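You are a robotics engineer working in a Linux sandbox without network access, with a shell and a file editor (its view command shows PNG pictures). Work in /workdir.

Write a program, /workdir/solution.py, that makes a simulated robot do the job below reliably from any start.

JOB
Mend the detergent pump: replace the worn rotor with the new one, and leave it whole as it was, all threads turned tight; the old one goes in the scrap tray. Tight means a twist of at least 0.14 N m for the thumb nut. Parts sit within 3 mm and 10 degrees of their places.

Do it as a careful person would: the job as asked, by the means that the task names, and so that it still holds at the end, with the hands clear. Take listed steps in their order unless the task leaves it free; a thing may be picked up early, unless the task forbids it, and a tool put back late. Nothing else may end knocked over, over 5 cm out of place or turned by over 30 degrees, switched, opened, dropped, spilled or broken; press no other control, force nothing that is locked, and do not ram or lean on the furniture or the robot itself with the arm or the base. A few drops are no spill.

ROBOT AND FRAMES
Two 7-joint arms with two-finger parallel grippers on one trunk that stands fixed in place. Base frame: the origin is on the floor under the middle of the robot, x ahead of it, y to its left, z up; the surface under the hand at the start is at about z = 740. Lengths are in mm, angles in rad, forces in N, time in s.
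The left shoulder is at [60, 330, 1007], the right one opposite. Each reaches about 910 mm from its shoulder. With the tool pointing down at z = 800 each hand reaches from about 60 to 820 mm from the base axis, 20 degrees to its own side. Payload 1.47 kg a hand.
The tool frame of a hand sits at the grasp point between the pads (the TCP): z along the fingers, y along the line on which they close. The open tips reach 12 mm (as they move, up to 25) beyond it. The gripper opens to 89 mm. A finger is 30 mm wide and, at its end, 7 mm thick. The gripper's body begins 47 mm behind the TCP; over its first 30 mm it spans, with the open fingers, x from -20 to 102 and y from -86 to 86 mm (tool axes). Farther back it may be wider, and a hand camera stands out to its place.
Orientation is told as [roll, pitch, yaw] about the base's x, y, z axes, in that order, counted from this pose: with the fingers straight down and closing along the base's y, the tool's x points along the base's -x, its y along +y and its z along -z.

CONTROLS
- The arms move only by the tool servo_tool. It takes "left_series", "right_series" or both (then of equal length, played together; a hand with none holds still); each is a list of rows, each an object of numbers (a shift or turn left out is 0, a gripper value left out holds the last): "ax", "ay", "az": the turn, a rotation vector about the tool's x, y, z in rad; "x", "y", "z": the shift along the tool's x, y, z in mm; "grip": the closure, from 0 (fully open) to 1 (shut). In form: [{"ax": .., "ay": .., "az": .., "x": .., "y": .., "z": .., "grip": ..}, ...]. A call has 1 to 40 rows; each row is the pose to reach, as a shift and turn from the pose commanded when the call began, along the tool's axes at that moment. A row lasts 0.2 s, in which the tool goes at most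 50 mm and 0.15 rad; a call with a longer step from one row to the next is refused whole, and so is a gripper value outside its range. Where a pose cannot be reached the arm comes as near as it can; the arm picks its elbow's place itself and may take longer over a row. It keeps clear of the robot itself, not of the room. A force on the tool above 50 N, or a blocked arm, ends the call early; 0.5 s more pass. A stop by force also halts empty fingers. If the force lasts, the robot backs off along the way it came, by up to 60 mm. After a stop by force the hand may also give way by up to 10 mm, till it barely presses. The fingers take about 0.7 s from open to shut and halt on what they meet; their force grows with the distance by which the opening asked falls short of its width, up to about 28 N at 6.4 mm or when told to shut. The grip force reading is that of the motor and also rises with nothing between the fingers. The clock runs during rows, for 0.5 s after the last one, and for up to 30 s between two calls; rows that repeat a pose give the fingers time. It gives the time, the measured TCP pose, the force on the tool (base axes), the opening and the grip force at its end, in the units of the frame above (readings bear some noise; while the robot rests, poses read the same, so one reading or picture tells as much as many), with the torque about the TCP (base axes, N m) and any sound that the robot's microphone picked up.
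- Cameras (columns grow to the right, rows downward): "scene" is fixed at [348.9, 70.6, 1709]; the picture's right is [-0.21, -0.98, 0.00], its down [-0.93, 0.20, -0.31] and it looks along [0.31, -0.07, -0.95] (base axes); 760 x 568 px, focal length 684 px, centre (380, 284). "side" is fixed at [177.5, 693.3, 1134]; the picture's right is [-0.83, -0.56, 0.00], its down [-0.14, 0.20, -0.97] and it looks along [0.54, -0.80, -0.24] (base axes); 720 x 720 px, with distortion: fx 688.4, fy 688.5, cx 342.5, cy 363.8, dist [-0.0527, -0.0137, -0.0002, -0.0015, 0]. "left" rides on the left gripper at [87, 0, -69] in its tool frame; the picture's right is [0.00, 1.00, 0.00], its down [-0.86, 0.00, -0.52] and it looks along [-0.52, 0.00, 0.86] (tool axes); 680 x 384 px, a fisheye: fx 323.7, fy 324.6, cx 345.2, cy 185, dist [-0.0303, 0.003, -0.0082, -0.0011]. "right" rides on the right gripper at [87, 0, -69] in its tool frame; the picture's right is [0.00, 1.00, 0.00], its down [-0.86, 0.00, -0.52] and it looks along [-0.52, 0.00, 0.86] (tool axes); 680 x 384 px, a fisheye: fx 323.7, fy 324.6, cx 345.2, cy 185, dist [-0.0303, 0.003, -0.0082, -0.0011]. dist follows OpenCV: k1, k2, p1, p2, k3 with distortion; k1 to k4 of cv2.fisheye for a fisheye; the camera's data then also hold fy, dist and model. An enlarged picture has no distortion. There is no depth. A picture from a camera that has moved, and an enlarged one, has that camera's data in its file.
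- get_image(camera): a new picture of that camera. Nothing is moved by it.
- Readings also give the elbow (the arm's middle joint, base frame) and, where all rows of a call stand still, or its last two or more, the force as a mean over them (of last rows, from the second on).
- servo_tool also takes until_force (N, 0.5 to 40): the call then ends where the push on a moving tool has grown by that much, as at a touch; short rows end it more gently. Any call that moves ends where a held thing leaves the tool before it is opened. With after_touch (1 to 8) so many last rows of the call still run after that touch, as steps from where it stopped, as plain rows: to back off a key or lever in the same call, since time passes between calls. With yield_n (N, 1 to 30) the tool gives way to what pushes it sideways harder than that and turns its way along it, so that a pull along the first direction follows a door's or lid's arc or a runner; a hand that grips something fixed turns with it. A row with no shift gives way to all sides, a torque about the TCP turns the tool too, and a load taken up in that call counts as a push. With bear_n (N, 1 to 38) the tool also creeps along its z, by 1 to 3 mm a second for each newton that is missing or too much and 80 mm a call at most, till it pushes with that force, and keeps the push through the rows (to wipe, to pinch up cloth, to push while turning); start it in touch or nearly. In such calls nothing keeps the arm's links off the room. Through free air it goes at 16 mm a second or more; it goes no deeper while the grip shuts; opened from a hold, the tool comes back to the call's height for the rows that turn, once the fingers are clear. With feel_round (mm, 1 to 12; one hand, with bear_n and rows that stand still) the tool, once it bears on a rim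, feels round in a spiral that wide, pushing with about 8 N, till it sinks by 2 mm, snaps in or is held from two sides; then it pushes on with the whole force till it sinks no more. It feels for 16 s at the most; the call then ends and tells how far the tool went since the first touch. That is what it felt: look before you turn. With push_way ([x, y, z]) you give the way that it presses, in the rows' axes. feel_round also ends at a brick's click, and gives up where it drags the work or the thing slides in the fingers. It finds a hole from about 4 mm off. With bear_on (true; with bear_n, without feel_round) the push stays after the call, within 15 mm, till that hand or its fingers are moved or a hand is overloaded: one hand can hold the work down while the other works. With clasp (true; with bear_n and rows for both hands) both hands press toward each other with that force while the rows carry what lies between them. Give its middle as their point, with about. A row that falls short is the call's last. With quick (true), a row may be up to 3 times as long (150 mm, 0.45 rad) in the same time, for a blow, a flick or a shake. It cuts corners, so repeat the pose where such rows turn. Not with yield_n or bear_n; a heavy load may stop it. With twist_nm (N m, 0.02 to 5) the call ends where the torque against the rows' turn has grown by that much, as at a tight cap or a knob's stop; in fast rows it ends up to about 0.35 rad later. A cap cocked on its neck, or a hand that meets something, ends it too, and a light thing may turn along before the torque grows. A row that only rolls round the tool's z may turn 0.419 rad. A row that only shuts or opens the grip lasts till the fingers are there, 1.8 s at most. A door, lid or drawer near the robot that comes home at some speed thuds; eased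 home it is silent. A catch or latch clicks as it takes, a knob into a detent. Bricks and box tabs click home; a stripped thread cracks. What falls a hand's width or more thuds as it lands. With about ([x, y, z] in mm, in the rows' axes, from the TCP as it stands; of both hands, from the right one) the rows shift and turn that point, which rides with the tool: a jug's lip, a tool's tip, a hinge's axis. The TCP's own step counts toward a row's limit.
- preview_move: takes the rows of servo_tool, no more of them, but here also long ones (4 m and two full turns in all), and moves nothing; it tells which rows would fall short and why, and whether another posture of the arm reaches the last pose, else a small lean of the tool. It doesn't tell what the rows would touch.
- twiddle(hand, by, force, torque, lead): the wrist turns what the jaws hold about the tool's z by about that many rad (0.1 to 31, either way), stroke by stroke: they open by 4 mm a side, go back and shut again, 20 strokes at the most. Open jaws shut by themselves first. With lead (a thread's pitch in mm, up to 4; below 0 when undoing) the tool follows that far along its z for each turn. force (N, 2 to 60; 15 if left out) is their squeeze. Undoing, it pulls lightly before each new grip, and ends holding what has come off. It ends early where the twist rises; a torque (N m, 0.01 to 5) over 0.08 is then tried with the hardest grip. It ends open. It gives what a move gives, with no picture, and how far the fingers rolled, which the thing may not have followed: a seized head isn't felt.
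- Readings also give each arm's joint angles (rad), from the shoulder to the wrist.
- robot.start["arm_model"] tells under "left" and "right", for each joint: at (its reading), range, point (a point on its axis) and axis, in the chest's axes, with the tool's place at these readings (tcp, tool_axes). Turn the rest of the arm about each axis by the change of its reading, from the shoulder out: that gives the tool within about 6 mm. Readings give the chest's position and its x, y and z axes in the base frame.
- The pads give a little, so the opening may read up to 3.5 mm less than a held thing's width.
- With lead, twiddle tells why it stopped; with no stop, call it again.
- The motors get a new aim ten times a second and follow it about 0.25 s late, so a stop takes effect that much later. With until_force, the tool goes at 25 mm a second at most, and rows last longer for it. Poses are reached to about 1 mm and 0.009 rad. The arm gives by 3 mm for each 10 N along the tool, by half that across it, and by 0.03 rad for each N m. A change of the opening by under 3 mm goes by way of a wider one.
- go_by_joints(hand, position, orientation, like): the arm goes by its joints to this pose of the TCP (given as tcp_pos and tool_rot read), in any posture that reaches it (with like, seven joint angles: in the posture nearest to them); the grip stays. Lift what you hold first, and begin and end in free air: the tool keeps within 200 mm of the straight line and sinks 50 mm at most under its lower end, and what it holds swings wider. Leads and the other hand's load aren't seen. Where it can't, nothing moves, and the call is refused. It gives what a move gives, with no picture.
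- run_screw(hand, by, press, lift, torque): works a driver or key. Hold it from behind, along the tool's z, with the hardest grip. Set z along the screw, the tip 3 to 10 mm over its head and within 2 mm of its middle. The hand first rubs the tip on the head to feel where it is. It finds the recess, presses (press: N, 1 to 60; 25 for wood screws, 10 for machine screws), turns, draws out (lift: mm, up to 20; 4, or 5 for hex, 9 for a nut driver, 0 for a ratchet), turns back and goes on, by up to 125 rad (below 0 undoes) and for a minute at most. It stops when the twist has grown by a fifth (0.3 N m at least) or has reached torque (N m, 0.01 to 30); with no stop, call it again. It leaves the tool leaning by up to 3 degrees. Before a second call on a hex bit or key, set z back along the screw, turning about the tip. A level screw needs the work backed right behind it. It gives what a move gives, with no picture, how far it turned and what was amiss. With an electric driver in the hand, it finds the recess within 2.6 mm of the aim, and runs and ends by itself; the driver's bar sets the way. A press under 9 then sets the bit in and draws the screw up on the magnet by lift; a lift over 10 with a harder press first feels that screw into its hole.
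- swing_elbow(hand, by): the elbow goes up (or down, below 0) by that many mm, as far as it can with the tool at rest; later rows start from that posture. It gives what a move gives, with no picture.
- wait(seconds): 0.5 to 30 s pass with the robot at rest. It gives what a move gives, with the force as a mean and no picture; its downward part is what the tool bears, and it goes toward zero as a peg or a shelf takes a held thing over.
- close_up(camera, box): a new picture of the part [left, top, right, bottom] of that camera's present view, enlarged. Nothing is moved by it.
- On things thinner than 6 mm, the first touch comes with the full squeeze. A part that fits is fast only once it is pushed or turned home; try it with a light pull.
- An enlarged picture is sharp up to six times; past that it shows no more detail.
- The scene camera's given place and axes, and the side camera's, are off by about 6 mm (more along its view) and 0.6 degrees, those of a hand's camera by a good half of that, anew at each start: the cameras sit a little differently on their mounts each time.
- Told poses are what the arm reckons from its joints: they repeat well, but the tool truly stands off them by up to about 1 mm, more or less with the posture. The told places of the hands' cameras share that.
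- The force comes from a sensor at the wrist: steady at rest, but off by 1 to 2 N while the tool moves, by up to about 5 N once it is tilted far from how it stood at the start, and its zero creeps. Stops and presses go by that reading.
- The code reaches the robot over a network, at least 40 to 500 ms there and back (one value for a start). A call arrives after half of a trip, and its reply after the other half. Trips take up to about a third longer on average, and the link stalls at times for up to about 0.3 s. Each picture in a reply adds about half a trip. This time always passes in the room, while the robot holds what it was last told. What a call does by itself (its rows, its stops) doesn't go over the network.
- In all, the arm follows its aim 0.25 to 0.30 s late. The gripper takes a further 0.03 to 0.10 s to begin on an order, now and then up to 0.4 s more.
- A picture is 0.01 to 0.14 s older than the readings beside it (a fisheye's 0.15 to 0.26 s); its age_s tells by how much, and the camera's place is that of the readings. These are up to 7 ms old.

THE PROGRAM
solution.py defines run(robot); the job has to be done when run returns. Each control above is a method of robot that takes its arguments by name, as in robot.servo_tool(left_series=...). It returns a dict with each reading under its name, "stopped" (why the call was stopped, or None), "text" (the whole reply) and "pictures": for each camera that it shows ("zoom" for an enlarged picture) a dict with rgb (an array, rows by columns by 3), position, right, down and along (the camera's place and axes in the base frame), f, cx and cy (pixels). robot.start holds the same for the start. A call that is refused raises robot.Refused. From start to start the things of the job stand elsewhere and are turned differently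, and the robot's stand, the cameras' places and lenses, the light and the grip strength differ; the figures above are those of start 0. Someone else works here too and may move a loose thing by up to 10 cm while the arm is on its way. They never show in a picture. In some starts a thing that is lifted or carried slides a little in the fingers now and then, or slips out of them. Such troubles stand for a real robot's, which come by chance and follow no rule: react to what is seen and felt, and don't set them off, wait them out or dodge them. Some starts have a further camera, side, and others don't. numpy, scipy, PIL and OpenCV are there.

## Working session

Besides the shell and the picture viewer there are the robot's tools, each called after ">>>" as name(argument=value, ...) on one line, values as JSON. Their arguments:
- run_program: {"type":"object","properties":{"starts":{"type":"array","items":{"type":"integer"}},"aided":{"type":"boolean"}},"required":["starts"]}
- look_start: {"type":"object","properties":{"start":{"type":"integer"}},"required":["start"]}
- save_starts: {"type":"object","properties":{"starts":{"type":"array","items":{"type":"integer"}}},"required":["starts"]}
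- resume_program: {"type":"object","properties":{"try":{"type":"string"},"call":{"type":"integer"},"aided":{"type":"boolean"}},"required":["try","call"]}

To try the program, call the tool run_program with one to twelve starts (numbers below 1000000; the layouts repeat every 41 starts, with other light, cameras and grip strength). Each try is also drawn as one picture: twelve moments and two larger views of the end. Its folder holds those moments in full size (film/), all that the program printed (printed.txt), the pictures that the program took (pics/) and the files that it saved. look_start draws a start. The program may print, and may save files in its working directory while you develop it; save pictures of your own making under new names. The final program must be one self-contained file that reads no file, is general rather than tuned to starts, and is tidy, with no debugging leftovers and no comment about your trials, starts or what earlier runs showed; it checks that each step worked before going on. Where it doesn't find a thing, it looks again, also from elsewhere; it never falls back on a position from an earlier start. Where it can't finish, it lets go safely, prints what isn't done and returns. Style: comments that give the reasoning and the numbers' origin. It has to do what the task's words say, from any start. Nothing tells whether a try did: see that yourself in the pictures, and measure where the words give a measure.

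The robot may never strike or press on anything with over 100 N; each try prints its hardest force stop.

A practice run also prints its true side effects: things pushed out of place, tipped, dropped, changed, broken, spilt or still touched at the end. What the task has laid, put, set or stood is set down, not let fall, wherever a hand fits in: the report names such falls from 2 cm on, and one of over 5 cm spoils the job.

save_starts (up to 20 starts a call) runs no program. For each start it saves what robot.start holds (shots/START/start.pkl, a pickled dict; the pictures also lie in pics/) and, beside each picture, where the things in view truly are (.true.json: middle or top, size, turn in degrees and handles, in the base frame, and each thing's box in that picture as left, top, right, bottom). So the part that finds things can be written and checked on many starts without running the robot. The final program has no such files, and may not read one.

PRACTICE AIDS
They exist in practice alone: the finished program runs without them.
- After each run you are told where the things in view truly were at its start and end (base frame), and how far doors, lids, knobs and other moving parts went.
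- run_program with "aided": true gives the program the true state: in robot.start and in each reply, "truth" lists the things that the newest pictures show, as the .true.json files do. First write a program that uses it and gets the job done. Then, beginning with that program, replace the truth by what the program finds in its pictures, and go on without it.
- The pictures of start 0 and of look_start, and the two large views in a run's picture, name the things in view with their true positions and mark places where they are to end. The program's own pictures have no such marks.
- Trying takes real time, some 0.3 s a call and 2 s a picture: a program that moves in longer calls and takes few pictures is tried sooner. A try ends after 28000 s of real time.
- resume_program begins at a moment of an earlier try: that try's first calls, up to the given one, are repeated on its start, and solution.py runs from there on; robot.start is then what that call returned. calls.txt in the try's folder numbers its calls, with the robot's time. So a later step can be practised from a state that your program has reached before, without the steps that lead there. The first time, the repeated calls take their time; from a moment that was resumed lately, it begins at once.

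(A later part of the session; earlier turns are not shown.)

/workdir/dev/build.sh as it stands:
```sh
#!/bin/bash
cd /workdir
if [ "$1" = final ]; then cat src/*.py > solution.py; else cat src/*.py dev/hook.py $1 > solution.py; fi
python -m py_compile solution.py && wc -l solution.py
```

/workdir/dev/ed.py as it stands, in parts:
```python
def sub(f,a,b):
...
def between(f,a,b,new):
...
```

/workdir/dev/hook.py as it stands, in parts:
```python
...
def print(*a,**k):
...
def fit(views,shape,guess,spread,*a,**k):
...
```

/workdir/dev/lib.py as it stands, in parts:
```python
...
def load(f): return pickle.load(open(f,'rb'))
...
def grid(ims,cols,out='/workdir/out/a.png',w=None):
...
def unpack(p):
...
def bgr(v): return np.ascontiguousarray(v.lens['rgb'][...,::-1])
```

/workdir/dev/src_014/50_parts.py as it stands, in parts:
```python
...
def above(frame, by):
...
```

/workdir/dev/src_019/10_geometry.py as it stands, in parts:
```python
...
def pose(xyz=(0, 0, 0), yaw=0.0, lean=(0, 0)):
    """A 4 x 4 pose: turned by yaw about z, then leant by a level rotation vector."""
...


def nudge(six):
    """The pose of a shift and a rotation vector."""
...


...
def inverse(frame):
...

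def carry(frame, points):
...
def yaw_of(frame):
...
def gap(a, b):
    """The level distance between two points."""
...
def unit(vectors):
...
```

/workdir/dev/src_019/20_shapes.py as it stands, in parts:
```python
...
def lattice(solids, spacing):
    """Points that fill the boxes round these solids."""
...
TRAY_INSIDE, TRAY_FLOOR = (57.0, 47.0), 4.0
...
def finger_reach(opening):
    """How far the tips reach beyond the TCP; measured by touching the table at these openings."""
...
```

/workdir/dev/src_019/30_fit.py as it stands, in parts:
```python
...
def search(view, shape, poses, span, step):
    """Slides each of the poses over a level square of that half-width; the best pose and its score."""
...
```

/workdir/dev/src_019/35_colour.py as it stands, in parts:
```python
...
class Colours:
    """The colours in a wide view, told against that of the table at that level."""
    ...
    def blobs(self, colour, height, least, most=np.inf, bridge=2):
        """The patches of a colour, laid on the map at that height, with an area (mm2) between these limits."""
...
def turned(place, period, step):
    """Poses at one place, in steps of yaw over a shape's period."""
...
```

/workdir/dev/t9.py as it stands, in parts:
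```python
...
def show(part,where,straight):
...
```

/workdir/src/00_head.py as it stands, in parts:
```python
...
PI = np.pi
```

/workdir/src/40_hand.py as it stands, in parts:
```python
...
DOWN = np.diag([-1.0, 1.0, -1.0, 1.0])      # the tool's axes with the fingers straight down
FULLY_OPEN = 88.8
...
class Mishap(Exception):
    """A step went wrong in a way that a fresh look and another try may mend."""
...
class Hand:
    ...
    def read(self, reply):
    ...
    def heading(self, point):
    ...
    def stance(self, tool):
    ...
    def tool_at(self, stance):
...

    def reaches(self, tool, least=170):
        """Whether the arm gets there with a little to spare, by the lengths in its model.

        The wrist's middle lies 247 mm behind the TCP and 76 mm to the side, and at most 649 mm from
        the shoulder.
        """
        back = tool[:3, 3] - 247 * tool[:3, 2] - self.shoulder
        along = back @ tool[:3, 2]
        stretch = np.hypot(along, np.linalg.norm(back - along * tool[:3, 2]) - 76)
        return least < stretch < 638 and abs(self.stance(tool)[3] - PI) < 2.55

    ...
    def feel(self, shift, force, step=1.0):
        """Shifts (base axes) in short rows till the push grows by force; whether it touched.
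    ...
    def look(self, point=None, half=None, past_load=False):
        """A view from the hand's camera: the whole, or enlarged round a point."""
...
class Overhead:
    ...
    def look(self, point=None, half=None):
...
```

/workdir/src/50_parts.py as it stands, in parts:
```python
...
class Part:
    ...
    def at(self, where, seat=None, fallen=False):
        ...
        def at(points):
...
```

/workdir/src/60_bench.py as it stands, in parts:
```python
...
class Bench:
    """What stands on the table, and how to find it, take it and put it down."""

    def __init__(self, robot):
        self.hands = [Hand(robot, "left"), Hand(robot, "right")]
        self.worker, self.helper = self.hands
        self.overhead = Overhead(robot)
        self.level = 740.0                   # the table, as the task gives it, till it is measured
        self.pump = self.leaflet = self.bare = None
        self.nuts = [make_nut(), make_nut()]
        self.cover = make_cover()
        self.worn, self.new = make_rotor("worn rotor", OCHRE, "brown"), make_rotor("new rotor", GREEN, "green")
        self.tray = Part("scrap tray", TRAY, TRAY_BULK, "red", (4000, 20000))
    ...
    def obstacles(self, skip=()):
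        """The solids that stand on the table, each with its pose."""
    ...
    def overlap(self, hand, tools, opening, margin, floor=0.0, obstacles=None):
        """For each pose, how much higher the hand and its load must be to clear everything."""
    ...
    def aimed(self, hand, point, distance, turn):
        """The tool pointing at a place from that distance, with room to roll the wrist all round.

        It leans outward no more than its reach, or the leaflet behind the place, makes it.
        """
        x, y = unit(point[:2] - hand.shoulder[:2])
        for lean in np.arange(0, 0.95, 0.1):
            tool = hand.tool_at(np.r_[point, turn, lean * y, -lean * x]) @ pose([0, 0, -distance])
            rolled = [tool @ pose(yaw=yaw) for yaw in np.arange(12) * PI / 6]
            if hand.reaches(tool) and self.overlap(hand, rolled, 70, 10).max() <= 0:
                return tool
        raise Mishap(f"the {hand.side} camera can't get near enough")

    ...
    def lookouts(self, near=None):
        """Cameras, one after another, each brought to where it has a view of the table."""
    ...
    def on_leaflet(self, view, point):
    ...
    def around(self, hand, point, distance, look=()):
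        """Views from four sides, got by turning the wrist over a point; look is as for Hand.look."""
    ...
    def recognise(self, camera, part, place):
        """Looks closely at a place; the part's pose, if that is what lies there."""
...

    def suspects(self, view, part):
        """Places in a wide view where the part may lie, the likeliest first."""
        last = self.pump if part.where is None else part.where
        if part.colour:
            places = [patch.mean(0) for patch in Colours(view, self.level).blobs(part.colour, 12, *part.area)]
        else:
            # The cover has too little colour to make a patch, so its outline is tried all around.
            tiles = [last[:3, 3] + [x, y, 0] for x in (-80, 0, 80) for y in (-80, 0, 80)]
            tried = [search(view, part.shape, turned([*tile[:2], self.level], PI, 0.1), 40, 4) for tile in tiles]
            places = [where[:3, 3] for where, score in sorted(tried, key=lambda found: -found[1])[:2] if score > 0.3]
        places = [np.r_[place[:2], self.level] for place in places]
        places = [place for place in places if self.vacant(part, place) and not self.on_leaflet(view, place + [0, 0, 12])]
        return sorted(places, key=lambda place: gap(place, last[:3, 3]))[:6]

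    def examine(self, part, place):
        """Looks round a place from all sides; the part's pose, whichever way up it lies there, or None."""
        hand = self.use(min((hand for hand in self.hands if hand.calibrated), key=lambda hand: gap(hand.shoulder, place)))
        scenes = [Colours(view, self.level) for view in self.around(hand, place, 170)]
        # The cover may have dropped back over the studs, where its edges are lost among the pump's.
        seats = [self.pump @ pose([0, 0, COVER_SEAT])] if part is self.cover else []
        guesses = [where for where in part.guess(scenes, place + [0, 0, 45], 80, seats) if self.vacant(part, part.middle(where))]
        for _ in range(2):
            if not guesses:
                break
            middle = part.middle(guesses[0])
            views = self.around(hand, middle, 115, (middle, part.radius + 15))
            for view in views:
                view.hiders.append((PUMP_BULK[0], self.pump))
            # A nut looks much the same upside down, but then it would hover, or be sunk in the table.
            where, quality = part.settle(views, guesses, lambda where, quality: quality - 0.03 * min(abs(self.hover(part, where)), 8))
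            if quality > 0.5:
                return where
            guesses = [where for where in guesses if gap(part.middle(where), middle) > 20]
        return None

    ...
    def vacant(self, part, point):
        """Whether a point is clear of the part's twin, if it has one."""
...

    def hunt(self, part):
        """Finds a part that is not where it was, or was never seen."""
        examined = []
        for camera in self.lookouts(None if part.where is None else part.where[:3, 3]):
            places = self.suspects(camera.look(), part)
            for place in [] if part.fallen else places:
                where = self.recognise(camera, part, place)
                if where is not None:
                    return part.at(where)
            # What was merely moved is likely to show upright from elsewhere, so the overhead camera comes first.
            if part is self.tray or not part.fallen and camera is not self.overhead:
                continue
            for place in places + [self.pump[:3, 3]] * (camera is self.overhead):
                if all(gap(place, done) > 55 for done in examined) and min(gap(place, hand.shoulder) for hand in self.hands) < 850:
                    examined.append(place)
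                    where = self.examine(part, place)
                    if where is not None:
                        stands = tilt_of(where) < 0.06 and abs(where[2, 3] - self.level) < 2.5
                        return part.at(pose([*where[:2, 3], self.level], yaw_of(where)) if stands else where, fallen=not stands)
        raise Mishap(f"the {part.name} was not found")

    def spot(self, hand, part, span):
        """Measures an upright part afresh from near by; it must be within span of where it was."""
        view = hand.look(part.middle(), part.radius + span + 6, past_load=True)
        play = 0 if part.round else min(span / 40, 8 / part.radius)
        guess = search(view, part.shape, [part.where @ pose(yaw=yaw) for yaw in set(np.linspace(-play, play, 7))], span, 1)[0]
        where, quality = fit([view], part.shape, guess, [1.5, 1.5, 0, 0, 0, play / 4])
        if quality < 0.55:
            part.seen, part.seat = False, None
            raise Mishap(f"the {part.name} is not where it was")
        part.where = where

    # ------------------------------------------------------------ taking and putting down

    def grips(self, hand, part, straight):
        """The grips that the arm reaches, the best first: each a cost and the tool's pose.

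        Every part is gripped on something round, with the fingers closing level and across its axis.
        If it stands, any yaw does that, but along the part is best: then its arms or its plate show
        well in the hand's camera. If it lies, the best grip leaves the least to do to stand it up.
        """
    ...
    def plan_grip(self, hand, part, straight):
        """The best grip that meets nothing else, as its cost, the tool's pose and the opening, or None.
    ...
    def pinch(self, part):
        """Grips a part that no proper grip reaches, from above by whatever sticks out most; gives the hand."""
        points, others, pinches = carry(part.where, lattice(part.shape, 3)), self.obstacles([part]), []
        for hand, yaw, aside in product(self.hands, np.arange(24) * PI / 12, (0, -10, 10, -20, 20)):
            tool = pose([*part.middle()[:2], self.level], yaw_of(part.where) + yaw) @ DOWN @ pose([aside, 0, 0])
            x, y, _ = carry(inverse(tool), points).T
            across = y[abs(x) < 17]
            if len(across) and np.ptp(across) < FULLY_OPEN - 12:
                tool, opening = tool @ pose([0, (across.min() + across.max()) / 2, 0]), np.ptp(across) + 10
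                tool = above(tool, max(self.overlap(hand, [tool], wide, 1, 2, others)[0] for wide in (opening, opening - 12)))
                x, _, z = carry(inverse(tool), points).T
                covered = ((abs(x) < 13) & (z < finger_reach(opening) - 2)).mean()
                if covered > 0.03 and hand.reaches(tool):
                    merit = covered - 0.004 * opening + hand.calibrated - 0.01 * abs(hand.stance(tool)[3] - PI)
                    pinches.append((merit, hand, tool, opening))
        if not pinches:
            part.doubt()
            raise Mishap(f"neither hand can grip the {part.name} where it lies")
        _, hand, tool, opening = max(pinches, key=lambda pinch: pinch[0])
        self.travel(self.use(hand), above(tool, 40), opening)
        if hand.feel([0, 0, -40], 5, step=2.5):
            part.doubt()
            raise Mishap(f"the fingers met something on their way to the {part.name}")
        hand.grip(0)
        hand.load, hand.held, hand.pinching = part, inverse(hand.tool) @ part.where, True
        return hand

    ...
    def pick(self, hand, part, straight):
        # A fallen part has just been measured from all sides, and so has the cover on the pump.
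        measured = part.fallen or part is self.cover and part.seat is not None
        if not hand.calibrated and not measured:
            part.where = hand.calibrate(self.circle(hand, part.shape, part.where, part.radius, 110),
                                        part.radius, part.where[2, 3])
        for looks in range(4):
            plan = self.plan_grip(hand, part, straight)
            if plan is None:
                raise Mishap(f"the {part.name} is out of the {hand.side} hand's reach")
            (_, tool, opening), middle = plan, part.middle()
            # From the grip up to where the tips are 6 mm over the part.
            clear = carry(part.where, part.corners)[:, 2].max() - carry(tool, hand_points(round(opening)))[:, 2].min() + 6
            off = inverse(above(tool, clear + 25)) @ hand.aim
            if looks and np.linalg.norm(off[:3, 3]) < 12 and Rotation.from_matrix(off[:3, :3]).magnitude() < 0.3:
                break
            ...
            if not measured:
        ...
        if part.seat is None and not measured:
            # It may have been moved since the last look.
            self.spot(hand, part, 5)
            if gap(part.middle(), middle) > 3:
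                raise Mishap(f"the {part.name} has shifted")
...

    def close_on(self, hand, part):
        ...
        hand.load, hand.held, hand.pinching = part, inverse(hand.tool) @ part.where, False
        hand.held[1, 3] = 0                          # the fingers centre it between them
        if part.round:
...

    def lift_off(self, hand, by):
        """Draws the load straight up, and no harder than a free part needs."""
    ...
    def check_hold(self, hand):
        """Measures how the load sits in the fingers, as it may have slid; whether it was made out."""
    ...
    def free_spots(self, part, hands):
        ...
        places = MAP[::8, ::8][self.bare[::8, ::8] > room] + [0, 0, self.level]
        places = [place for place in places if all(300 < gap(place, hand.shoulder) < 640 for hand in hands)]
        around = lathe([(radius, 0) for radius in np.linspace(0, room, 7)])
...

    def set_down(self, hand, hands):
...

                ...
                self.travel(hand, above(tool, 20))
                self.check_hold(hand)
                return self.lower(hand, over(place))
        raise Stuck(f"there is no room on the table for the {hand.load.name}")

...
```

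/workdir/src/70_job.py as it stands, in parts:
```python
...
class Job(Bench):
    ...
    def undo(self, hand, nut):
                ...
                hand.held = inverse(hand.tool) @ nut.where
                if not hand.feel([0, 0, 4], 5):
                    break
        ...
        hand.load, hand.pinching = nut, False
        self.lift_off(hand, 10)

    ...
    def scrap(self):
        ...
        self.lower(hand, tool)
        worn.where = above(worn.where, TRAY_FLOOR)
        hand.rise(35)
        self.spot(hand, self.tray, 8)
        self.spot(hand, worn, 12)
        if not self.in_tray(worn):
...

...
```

View /workdir/out/a.png

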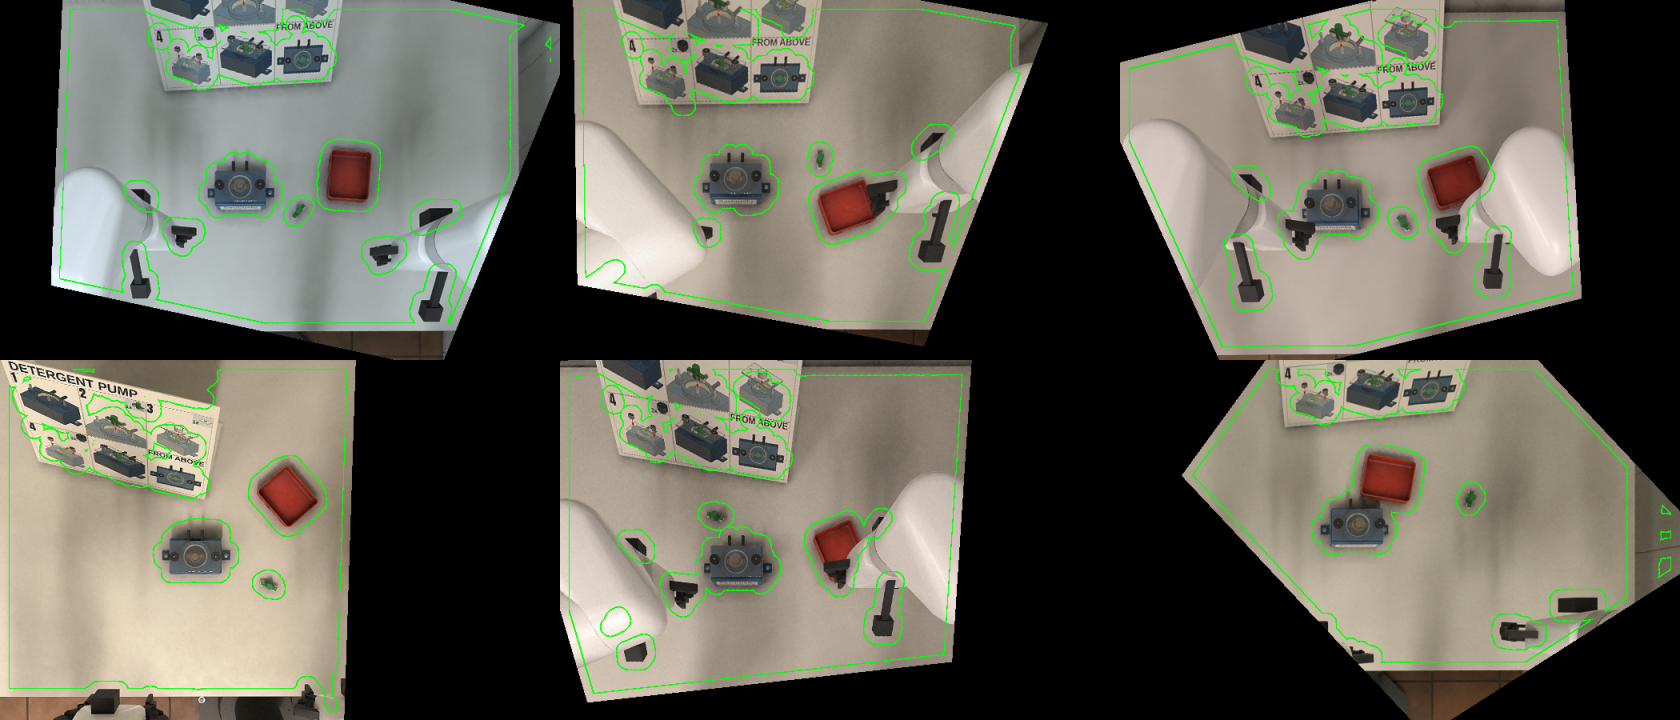

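```bash
cd /workdir && ls runs/020_start84/e0[12]*; python - <<'EOF'
exec(open('/workdir/dev/lib.py').read())
ims=[]
for f in sorted(glob.glob('runs/020_start84/e0[12]*'))[:3]:
    d=load(f); print(f,d['args'][:2]); ims+=[bgr(unpack(p)) for p in d['views']]
grid([cv2.resize(i,(400,int(400*i.shape[0]/i.shape[1]))) for i in ims],4)
EOF
```

```text
runs/020_start84/e018.pkl
runs/020_start84/e019.pkl
runs/020_start84/e020.pkl
runs/020_start84/e021.pkl
runs/020_start84/e022.pkl
runs/020_start84/e025.pkl
runs/020_start84/e026.pkl
runs/020_start84/e018.pkl (array([438.37, 619.95, 740.1 ]), 170)
runs/020_start84/e019.pkl (array([351.56, 636.1 , 852.09]), 115)
runs/020_start84/e020.pkl (array([332.2 , 626.27, 842.05]), 115)
```

View /workdir/out/a.png

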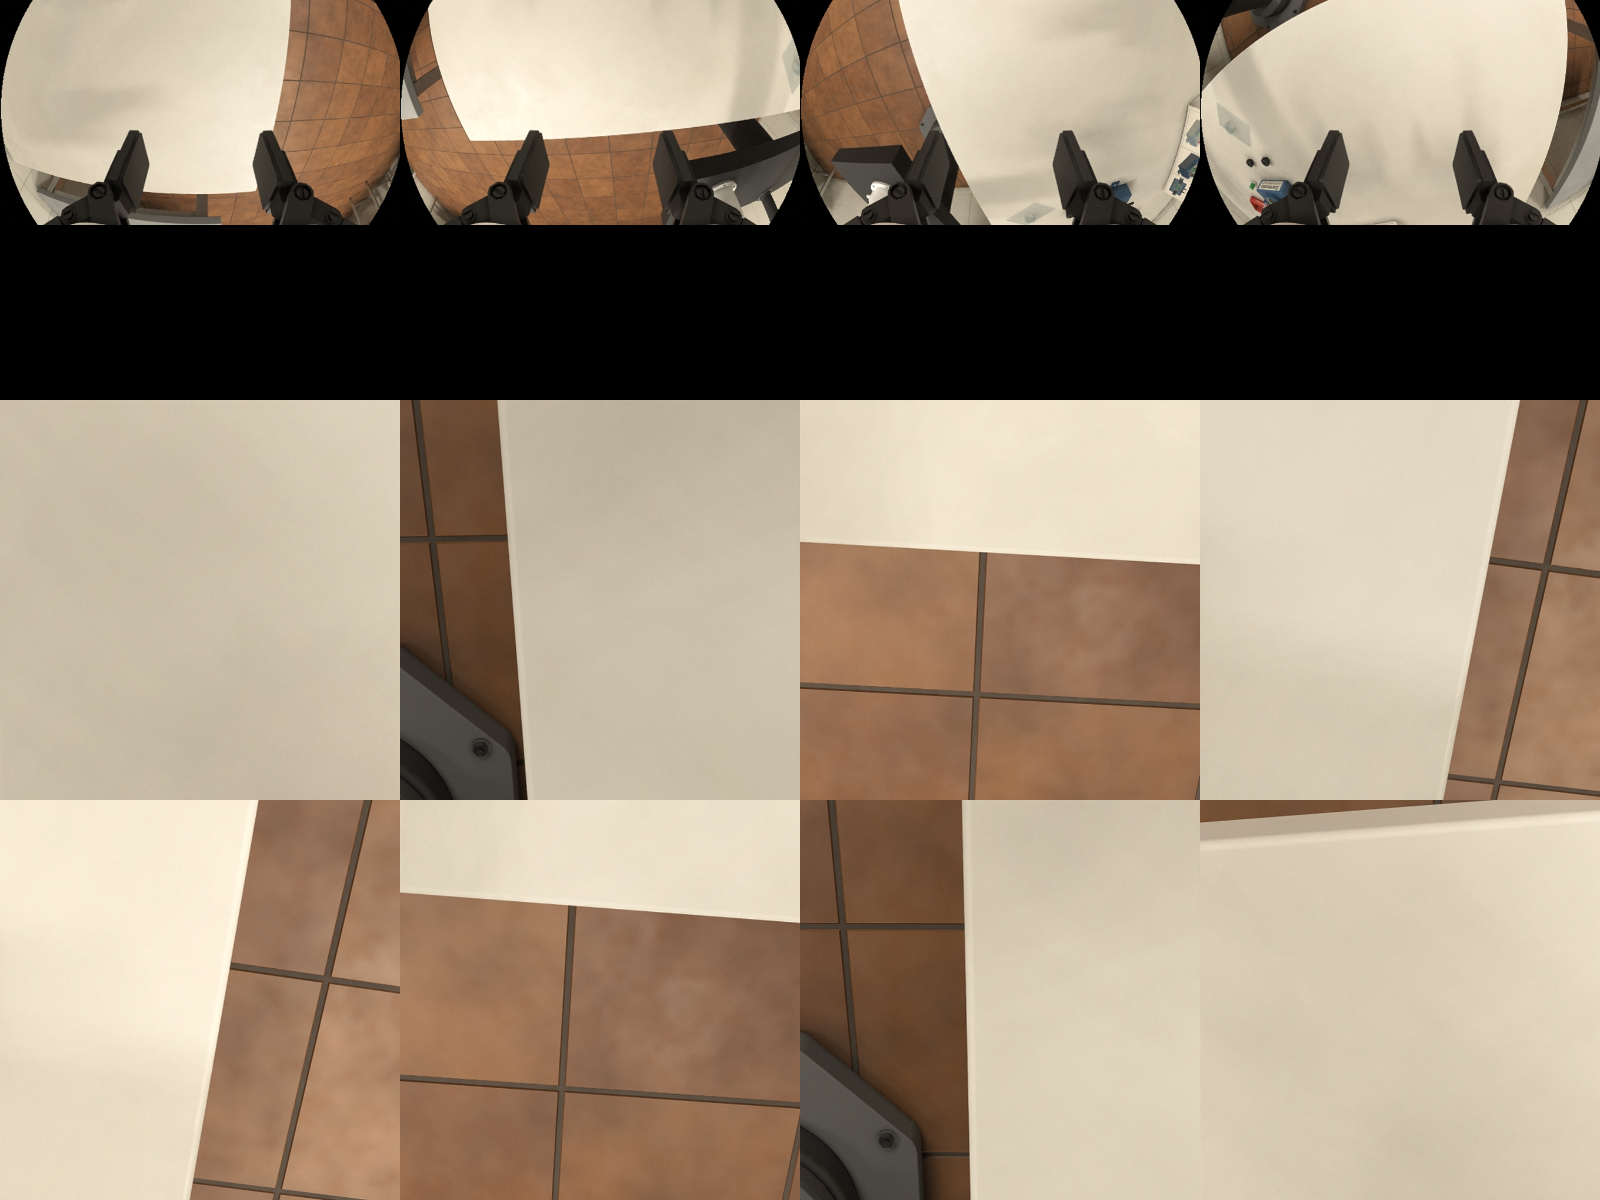

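```bash
cd /workdir && awk '$1>1107 && $1<1215' runs/020_start87/log.txt | cut -c1-185 | head -44
```

```text
1107.3 c458    . l 6  [429.0, 209.4, 886.5] j [ 1.57 -0.45 -1.21  2.44 -0.53  0.95 -1.83] w 69.4 F [-0.2, -0.1, -0.1] M [-0.03, -0.04, -0.01]  
1107.3 c459 EXAM e052 cover [526.14 142.22 739.9 ] [427.3 210.  763.1] y92.7 t179.8 | T [427.0, 210.0] z740.0 y-88.0 t180
1107.3 c459 HUNT cover [427.3 210.  763.1] y92.7 t179.8 | T [427.0, 210.0] z740.0 y-88.0 t180
1140.2 c460    . l 11  [320.5, 480.0, 990.3] j [ 0.62 -1.01 -0.82  2.46 -0.67  1.52 -1.57] w 69.4 F [0.0, -0.2, -0.3] M [-0.01, -0.01, -0.01]  
1142.3 c461 GO left [-0.513, -0.611, -0.007, 2.519, -0.003, 1.234, -2.238]
1145.4 c462    . l 12  [427.8, 209.5, 800.8] j [-0.28  0.05  0.59  2.54 -0.05  0.56 -1.17] w 82.7 F [0.3, -0.1, 0.0] M [-0.02, 0.03, 0.0]  
1149.3 c463    . l 16 {'until_force': 5} [427.6, 210.2, 761.0] j [-0.25  0.19  0.53  2.55 -0.22  0.44 -1.05] w 82.7 F [0.0, -0.2, -0.1] M [-0.02, 0.0, 0.0]  
1150.8 c464    . l 1  [427.7, 210.2, 761.2] j [-0.25  0.19  0.53  2.55 -0.22  0.44 -1.05] w 71.8 F [0.0, -0.2, -0.1] M [0.0, 0.01, 0.0]  
1150.8 c464 PINCH cover left 71.8 [427.3 210.  763.1] y92.7 t179.8
1151.8 c465    . l 2 {'until_force': 14} [427.7, 210.4, 764.3] j [-0.25  0.18  0.54  2.55 -0.2   0.45 -1.06] w 71.8 F [-0.1, 0.0, -0.8] M [-0.05, -0.02, -0.02]  
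1157.0 c466    . l 22  [419.8, 0.3, 920.2] j [-0.55  0.42  0.82  2.44  1.67  1.21 -1.21] w 71.8 F [-0.5, 0.0, -0.5] M [-0.06, 0.01, 0.05]  
1160.9 c467    . r 16  [420.3, -79.7, 918.9] j [ 0.08  0.27 -0.08  2.48  1.6   1.59 -2.75] w 56.2 F [0.2, -0.3, -1.2] M [0.18, 0.01, 0.01]  
1165.5 c468    . r 20 {'until_force': 5} [420.7, -30.1, 919.0] j [ 0.16  0.28  0.    2.47  1.72  1.51 -2.75] w 56.2 F [0.1, -0.4, -1.5] M [0.24, 0.0, -0.01]  
1166.8 c469    . r 1  [420.3, -29.9, 919.0] j [ 0.16  0.28  0.    2.47  1.72  1.51 -2.75] w 30.0 F [-1.0, -0.2, -1.2] M [0.18, 0.0, -0.02]  
1167.6 c470    . r 1  [420.3, -29.9, 918.9] j [ 0.16  0.28  0.    2.47  1.72  1.51 -2.75] w 30.0 F [-1.1, 0.1, -1.4] M [0.26, -0.01, -0.04]  
1168.6 c471    . l 1  [419.9, 0.4, 920.0] j [-0.55  0.42  0.82  2.44  1.67  1.21 -1.21] w 88.9 F [-0.5, -0.1, 0.0] M [-0.06, 0.0, 0.05]  
1170.2 c472    . l 5  [419.7, 59.7, 919.9] j [-0.66  0.36  0.75  2.48  1.53  1.32 -1.18] w 88.9 F [-0.4, -0.2, -0.1] M [-0.06, 0.0, 0.04]  
1174.8 c473    . l 19  [319.1, 479.8, 990.4] j [-1.29 -0.77  0.6   2.5   0.42  1.33  0.24] w 88.9 F [0.0, 0.0, -0.2] M [-0.04, -0.01, 0.0]  
1176.5 c474 GO left [-0.51, -0.609, -0.01, 2.519, -0.007, 1.234, 0.656]
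1176.5 c474 HANDOVER left -> right 30.0
1181.1 c475    . r 19  [344.7, 226.1, 791.4] j [ 1.23  0.73 -0.17  1.52  0.14  0.91 -1.18] w 30.0 F [-0.2, -0.2, -1.1] M [0.03, -0.02, -0.02]  
1181.1 c476   fit v053 check_hold q0.12 [344.8 226.  759.8] y-144.1 t0.8 moved [ 1.15 -1.34  0.48]
1181.1 c476   fit v053 check_hold q0.89 [352.4 223.7 755.4] y-143.5 t0.1 moved [1.74 1.36 0.05]
1181.1 c476 HOLD cover [  6.4   5.  -36. ] y-89.6 t0.4 at [352.4 223.7 755.4] y-143.5 t0.1 | T [344.0, 227.0] z759.0 y36.0 t0
1183.1 c477    . r 4  [335.9, 229.6, 781.0] j [ 1.24  0.75 -0.16  1.52  0.14  0.88 -1.17] w 30.0 F [0.1, -0.3, -1.2] M [0.04, 0.03, -0.01]  
1186.5 c478    . r 14 {'until_force': 3} [336.1, 230.4, 772.1] j [ 1.24  0.76 -0.16  1.52  0.14  0.87 -1.17] w 30.0 F [-0.3, -0.2, -0.8] M [0.0, -0.03, -0.02] stopped in row 14 (right h
1187.5 c479    . r 1  [336.7, 229.5, 772.3] j [ 1.24  0.76 -0.16  1.53  0.14  0.86 -1.17] w 42.1 F [-0.1, -0.1, -1.3] M [0.02, 0.01, -0.02]  
1189.0 c480    . r 4  [336.1, 229.4, 802.6] j [ 1.24  0.71 -0.16  1.52  0.13  0.92 -1.16] w 42.1 F [0.1, -0.2, -1.5] M [0.01, 0.04, -0.02]  
1194.2 c481    . r 22  [320.2, -480.2, 991.3] j [ 0.3  -0.79 -0.64  2.49 -0.45  1.36 -0.64] w 42.1 F [-0.2, 0.1, -1.5] M [-0.02, -0.01, -0.01]  
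1195.9 c482 GO right [-0.489, -0.611, -0.028, 2.517, -0.019, 1.232, -1.072]
1195.9 c482 PICK left cover straight  [344.  228.1 739.9] y-143.5 t0.0 (array([343.95, 228.06, 771.8 ,   4.12,   0.  ,   0.  ]), 54, 'slant -0.00')
1198.8 c483    . l 11  [343.3, 228.3, 815.0] j [-0.06 -0.3   0.45  2.82  0.23  0.61  0.82] w 53.8 F [0.0, 0.0, 0.0] M [-0.04, -0.01, -0.01]  
1198.8 c484   fit v054 spot q0.32 [358.  221.4 739.9] y-145.5 t0.0 moved [2.08 1.32 0.  ]
1198.8 c484 MISHAP the cover is not where it was [('new rotor', [570.0, 210.0, 799.0], 90.0, 0), ('pump cover', [396.0, 231.0, 751.0], 33.0, 0), ('thumb nut', [501.0, 6.0, 748.0], -104.
1198.8 c484 PRINT the cover is not where it was; trying again
1200.8 c485    . l 5  [343.4, 228.3, 869.6] j [-0.04 -0.47  0.4   2.76  0.24  0.84  0.79] w 53.8 F [0.0, 0.0, -0.2] M [-0.04, 0.01, -0.01]  
1202.4 c486    . l 5  [342.4, 228.8, 930.0] j [-0.04 -0.59  0.35  2.65  0.22  1.06  0.79] w 88.9 F [0.1, -0.1, -0.3] M [-0.02, 0.01, -0.01]  
1202.4 c488   fit v055 recognise q0.94 [403.8 230.3 740.2] y33.5 t0.0 moved [-0.11 -0.59  0.33]
1202.4 c488 HUNT cover [403.8 230.3 739.9] y33.5 t0.0 | T [404.0, 231.0] z740.0 y33.0 t0
1202.4 c488 PICK left cover straight  [403.8 230.3 739.9] y33.5 t0.0 (array([403.84, 230.27, 771.8 ,   4.01,   0.  ,   0.  ]), 54, 'slant -0.00')
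1208.2 c489    . l 7  [403.6, 229.9, 815.5] j [-0.13 -0.1   0.42  2.64  0.06  0.59  0.82] w 53.8 F [-0.2, 0.0, -0.2] M [-0.04, -0.03, -0.01]  
1208.2 c490   fit v056 spot q0.95 [404.4 230.2 739.9] y33.3 t0.0 moved [-0.48 -0.07  0.  ]
1208.2 c490 SPOT cover [404.4 230.2 739.9] y33.3 t0.0 | T [404.0, 231.0] z740.0 y33.0 t0
1209.9 c491    . l 4  [404.9, 230.5, 790.2] j [-0.14 -0.01  0.42  2.65  0.    0.5   0.86] w 53.8 F [-0.1, 0.0, -0.1] M [-0.04, -0.01, -0.01]  
```

```bash
cd /workdir && python - <<'EOF'
exec(open('dev/ed.py').read())
sub('50_parts.py','''on the table

    def middle''','''on the table
        self.misses = 0                                # looks that didn't show it since it was last gripped

    def middle''')
between('60_bench.py','    def suspects(self','    def examine(self','''    def suspects(self, view, part):
        """Places in a wide view where the part may lie, the likeliest first."""
        last = (self.pump if part.where is None else part.where)[:3, 3]
        if part.colour:
            patches = Colours(view, self.level).blobs(part.colour, 12, *part.area)
            places = sorted((patch.mean(0) for patch in patches), key=lambda place: gap(place, last))
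        else:
            # The cover has too little colour to make a patch, so its outline is tried all around.
            tiles = [[last[0] + x, last[1] + y, self.level] for x, y in product(range(-160, 161, 80), repeat=2)]
            tried = sorted((search(view, part.shape, turned(tile, PI, 0.1), 40, 4) for tile in tiles), key=lambda found: -found[1])
            places = [where[:3, 3] for where, score in tried if score > 0.3 and gap(where[:3, 3], self.pump[:3, 3]) > 70]
        # At a flat angle the room beyond the table would pass for things on it.
        eye = view.camera[:3, 3]
        places = [np.r_[place[:2], self.level] for place in places if gap(place, eye) < 1.7 * (eye[2] - self.level)]
        return [place for place in places if self.vacant(part, place) and not self.on_leaflet(view, place + [0, 0, 12])][:6]

''')
between('60_bench.py','    def hunt(self','    # ------------------------------------------------------------ taking and','''    def hunt(self, part):
        """Finds a part that is not where it was, or was never seen.

        One close look does for what was merely moved. It can't tell which way up a nut is, and after
        two misses running it isn't trusted for the others either.
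        """
        glance = part is self.tray or not (part.fallen or part.round or part.misses > 1)
        examined = []
        for camera in self.lookouts(None if part.where is None else part.where[:3, 3]):
            places = self.suspects(camera.look(), part)
            for place in places if glance else []:
                where = self.recognise(camera, part, place)
                if where is not None:
                    return part.at(where)
            if part is self.tray or glance and camera is not self.overhead:
                continue
            # On the pump a part doesn't stand out as a patch, so the pump is always searched early.
            for place in places[:2] + [self.pump[:3, 3]] * (camera is self.overhead) + places[2:]:
                if all(gap(place, done) > 55 for done in examined) and min(gap(place, hand.shoulder) for hand in self.hands) < 880:
                    examined.append(place)
                    where = self.examine(part, place)
                    if where is not None:
                        return part.at(where, fallen=True)
        raise Mishap(f"the {part.name} was not found")

    def spot(self, hand, part, span, least=0.55):
        """Measures an upright part afresh from near by; it must be within span of where it was.

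        least is the share of its outline that must show. Where it is gone, up to 0.3 seems to.
        """
        view = hand.look(part.middle(), part.radius + span + 6, past_load=True)
        if part.seat is None:
            view.hiders += self.obstacles([part])
        play = 0 if part.round else min(span / 40, 8 / part.radius)
        guess = search(view, part.shape, [part.where @ pose(yaw=yaw) for yaw in set(np.linspace(-play, play, 7))], span, 1)[0]
        where, quality = fit([view], part.shape, guess, [1.5, 1.5, 0, 0, 0, play / 4])
        if quality < least:
            part.seen, part.seat, part.misses = False, None, part.misses + 1
            raise Mishap(f"the {part.name} is not where it was")
        part.where = where

''')
sub('60_bench.py','''            # It may have been moved since the last look.
            self.spot(hand, part, 5)
''','''            # It may have been moved since the last look. Between the fingers it lies in shade.
            self.spot(hand, part, 5, least=0.4)
''')
sub('60_bench.py','''        hand.held[1, 3] = 0  ''','''        part.misses = 0
        hand.held[1, 3] = 0  ''')
sub('60_bench.py','''                self.check_hold(hand)
                return self.lower''','''                if hand.calibrated and not hand.pinching:
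                    self.check_hold(hand)
                return self.lower''')
sub('60_bench.py','all(300 < gap(place, hand.shoulder) < 640','all(330 < gap(place, hand.shoulder) < 640')
between('60_bench.py','        points, others, pinches','        if not pinches','''        points, others, pinches = carry(part.where, lattice(part.shape, 3)), self.obstacles([part]), []
        for hand, yaw, aside in product(self.hands, np.arange(24) * PI / 12, (0, -10, 10, -20, 20)):
            tools = (tool @ pose([aside, 0, 0]) for tool in hand.leaning(part.middle(), yaw_of(part.where) + yaw))
            tool = next((tool for tool in tools if hand.reaches(tool)), None)
            if tool is None:
                continue
            x, y, _ = carry(inverse(tool), points).T
            across = y[abs(x) < 17]
            if len(across) and np.ptp(across) < FULLY_OPEN - 12:
                tool, opening = tool @ pose([0, (across.min() + across.max()) / 2, 0]), np.ptp(across) + 10
                tool = tool @ pose([0, 0, 15 - finger_reach(opening)])
                tool = above(tool, max(0, *(self.overlap(hand, [tool], wide, 1, 2, others)[0] for wide in (opening, opening - 12))))
                x, _, z = carry(inverse(tool), points).T
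                covered = ((abs(x) < 13) & (z < finger_reach(opening) - 2)).mean()
                if covered > 0.03:
                    merit = covered - 0.004 * opening + 0.3 * hand.calibrated - tool[2, 2] - 0.01 * abs(hand.stance(tool)[3] - PI)
                    pinches.append((merit, hand, tool, opening))
''')
sub('40_hand.py','''    def reaches(self''','''    def leaning(self, point, yaw):
        """The tool at a point, straight down and then leaning ever farther outward, which adds to its reach."""
        x, y = unit(point[:2] - self.shoulder[:2])
        return [pose(point, yaw, (lean * y, -lean * x)) @ DOWN for lean in np.arange(0, 1.05, 0.1)]

    def reaches(self''')
sub('60_bench.py','''        x, y = unit(point[:2] - hand.shoulder[:2])
        for lean in np.arange(0, 0.95, 0.1):
            tool = hand.tool_at(np.r_[point, turn, lean * y, -lean * x]) @ pose([0, 0, -distance])
''','''        for tool in hand.leaning(point, hand.heading(point) + turn):
            tool = tool @ pose([0, 0, -distance])
''')
sub('70_job.py','''                if not hand.feel([0, 0, 4], 5):''','''                if not hand.feel([0, 0, 6], 5):''')
sub('70_job.py','self.lift_off(hand, 10)','self.lift_off(hand, 8)')
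sub('70_job.py','''        worn.where = above(worn.where, TRAY_FLOOR)
''','''        worn.at(pose([*worn.where[:2, 3], self.level + TRAY_FLOOR], yaw_of(worn.where)))
''')
sub('70_job.py','self.spot(hand, worn, 12)','self.spot(hand, worn, 14)')
EOF
sed -i 's/^_wrap(Bench,.spot.,lambda s,r,h,p,span:/_wrap(Bench,"spot",lambda s,r,h,p,span,**k:/' dev/hook.py
cat >> dev/t19.py <<'EOF'
b=Bench(R); b.level,b.pump=739.6,pose([670,60,739.6],-PI/2); b.hands[0].calibrated=True; b.use=lambda h:h; b.travel=travel
part=b.nuts[0]
for yaw in (0,0.7,1.5,3):
  for c in ([861,-72],[800,20],[880,-200]):
    part.at(pose([*c,751],yaw)@nudge([0,0,0,PI/2,0,0])@pose([0,0,-8]),fallen=True)
    print(c,yaw,[b.plan_grip(h,part,False) is not None for h in b.hands],end='')
    try: b.pinch(part)
    except Mishap as e: print('  ',e)
    except Done: pass
EOF
python dev/t19.py
```

```text
runs/018_start19/fell3.pkl worn rotor 109 proper [False, False]
  pinch left [616.65 135.91 823.6    4.69   0.     0.  ] open 42 tips 59.7 covered 0.29 depth 16.8
    1.1s
runs/018_start41/fell3.pkl cover 180 proper [False, False]
  pinch left [454.78 120.13 760.27   4.41   0.     0.  ] open 82 tips 6.0 covered 0.25 depth 17.0
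    8.0s
runs/018_start42/fell3.pkl cover 180 proper [False, False]
  pinch left [539.4   36.57 760.57   1.86   0.     0.  ] open 82 tips 6.0 covered 0.28 depth 17.2
    8.1s
runs/018_start44/fell3.pkl worn rotor 180 proper [False, False]
  pinch left [568.73 209.99 767.81   0.66   0.     0.  ] open 59 tips 6.7 covered 0.86 depth 19.6
    6.0s
runs/018_start44/fell4.pkl new rotor 89 proper [True, True]
  pinch left [550.79 160.82 764.95   2.04   0.     0.  ] open 58 tips 3.7 covered 0.66 depth 13.6
    0.7s
runs/018_start47/fell3.pkl cover 176 proper [False, False]
  pinch left [429.05 168.55 760.57   1.92   0.     0.  ] open 82 tips 6.0 covered 0.29 depth 19.0
    8.1s
[861, -72] 0 [False, False]  pinch right [855.17 -74.73 771.25   3.09   0.21  -0.67] open 31 tips 6.8 covered 0.54 depth 22.6
[800, 20] 0 [False, False]  pinch left [795.4   20.95 772.14   3.28  -0.19  -0.46] open 31 tips 7.7 covered 0.54 depth 19.5
[880, -200] 0 [False, False]  pinch right [ 874.69 -201.66  772.01    3.25    0.09   -0.59] open 31 tips 7.5 covered 0.53 depth 20.9
[861, -72] 0.7 [False, False]  pinch right [855.37 -74.85 772.04   3.27   0.21  -0.67] open 32 tips 7.6 covered 0.50 depth 20.7
[800, 20] 0.7 [True, False]  pinch left [795.24  20.42 771.39   3.19  -0.19  -0.46] open 35 tips 7.2 covered 0.59 depth 18.0
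[880, -200] 0.7 [False, False]  pinch right [ 874.79 -202.23  771.18    3.16    0.09   -0.59] open 33 tips 6.8 covered 0.57 depth 20.5
[861, -72] 1.5 [False, False]  pinch right [855.31 -74.71 771.96   3.02   0.21  -0.67] open 36 tips 7.8 covered 0.51 depth 17.2
[800, 20] 1.5 [True, True]  pinch left [796.    22.53 771.51   3.2   -0.19  -0.46] open 35 tips 7.3 covered 0.58 depth 17.1
[880, -200] 1.5 [False, True]  pinch right [ 874.76 -201.59  771.26    3.18    0.09   -0.59] open 35 tips 7.0 covered 0.57 depth 16.9
[861, -72] 3 [False, False]  pinch right [854.52 -72.59 771.43   3.21   0.21  -0.67] open 33 tips 7.1 covered 0.53 depth 20.9
[800, 20] 3 [False, False]  pinch left [795.9   22.48 771.22   3.13  -0.19  -0.46] open 30 tips 6.7 covered 0.59 depth 21.1
[880, -200] 3 [False, False]  pinch right [ 874.39 -200.11  771.45    3.1     0.09   -0.59] open 30 tips 7.0 covered 0.55 depth 20.8
```

```bash
cd /workdir && dev/build.sh dev/x3.py
```

```text
1812 solution.py
```

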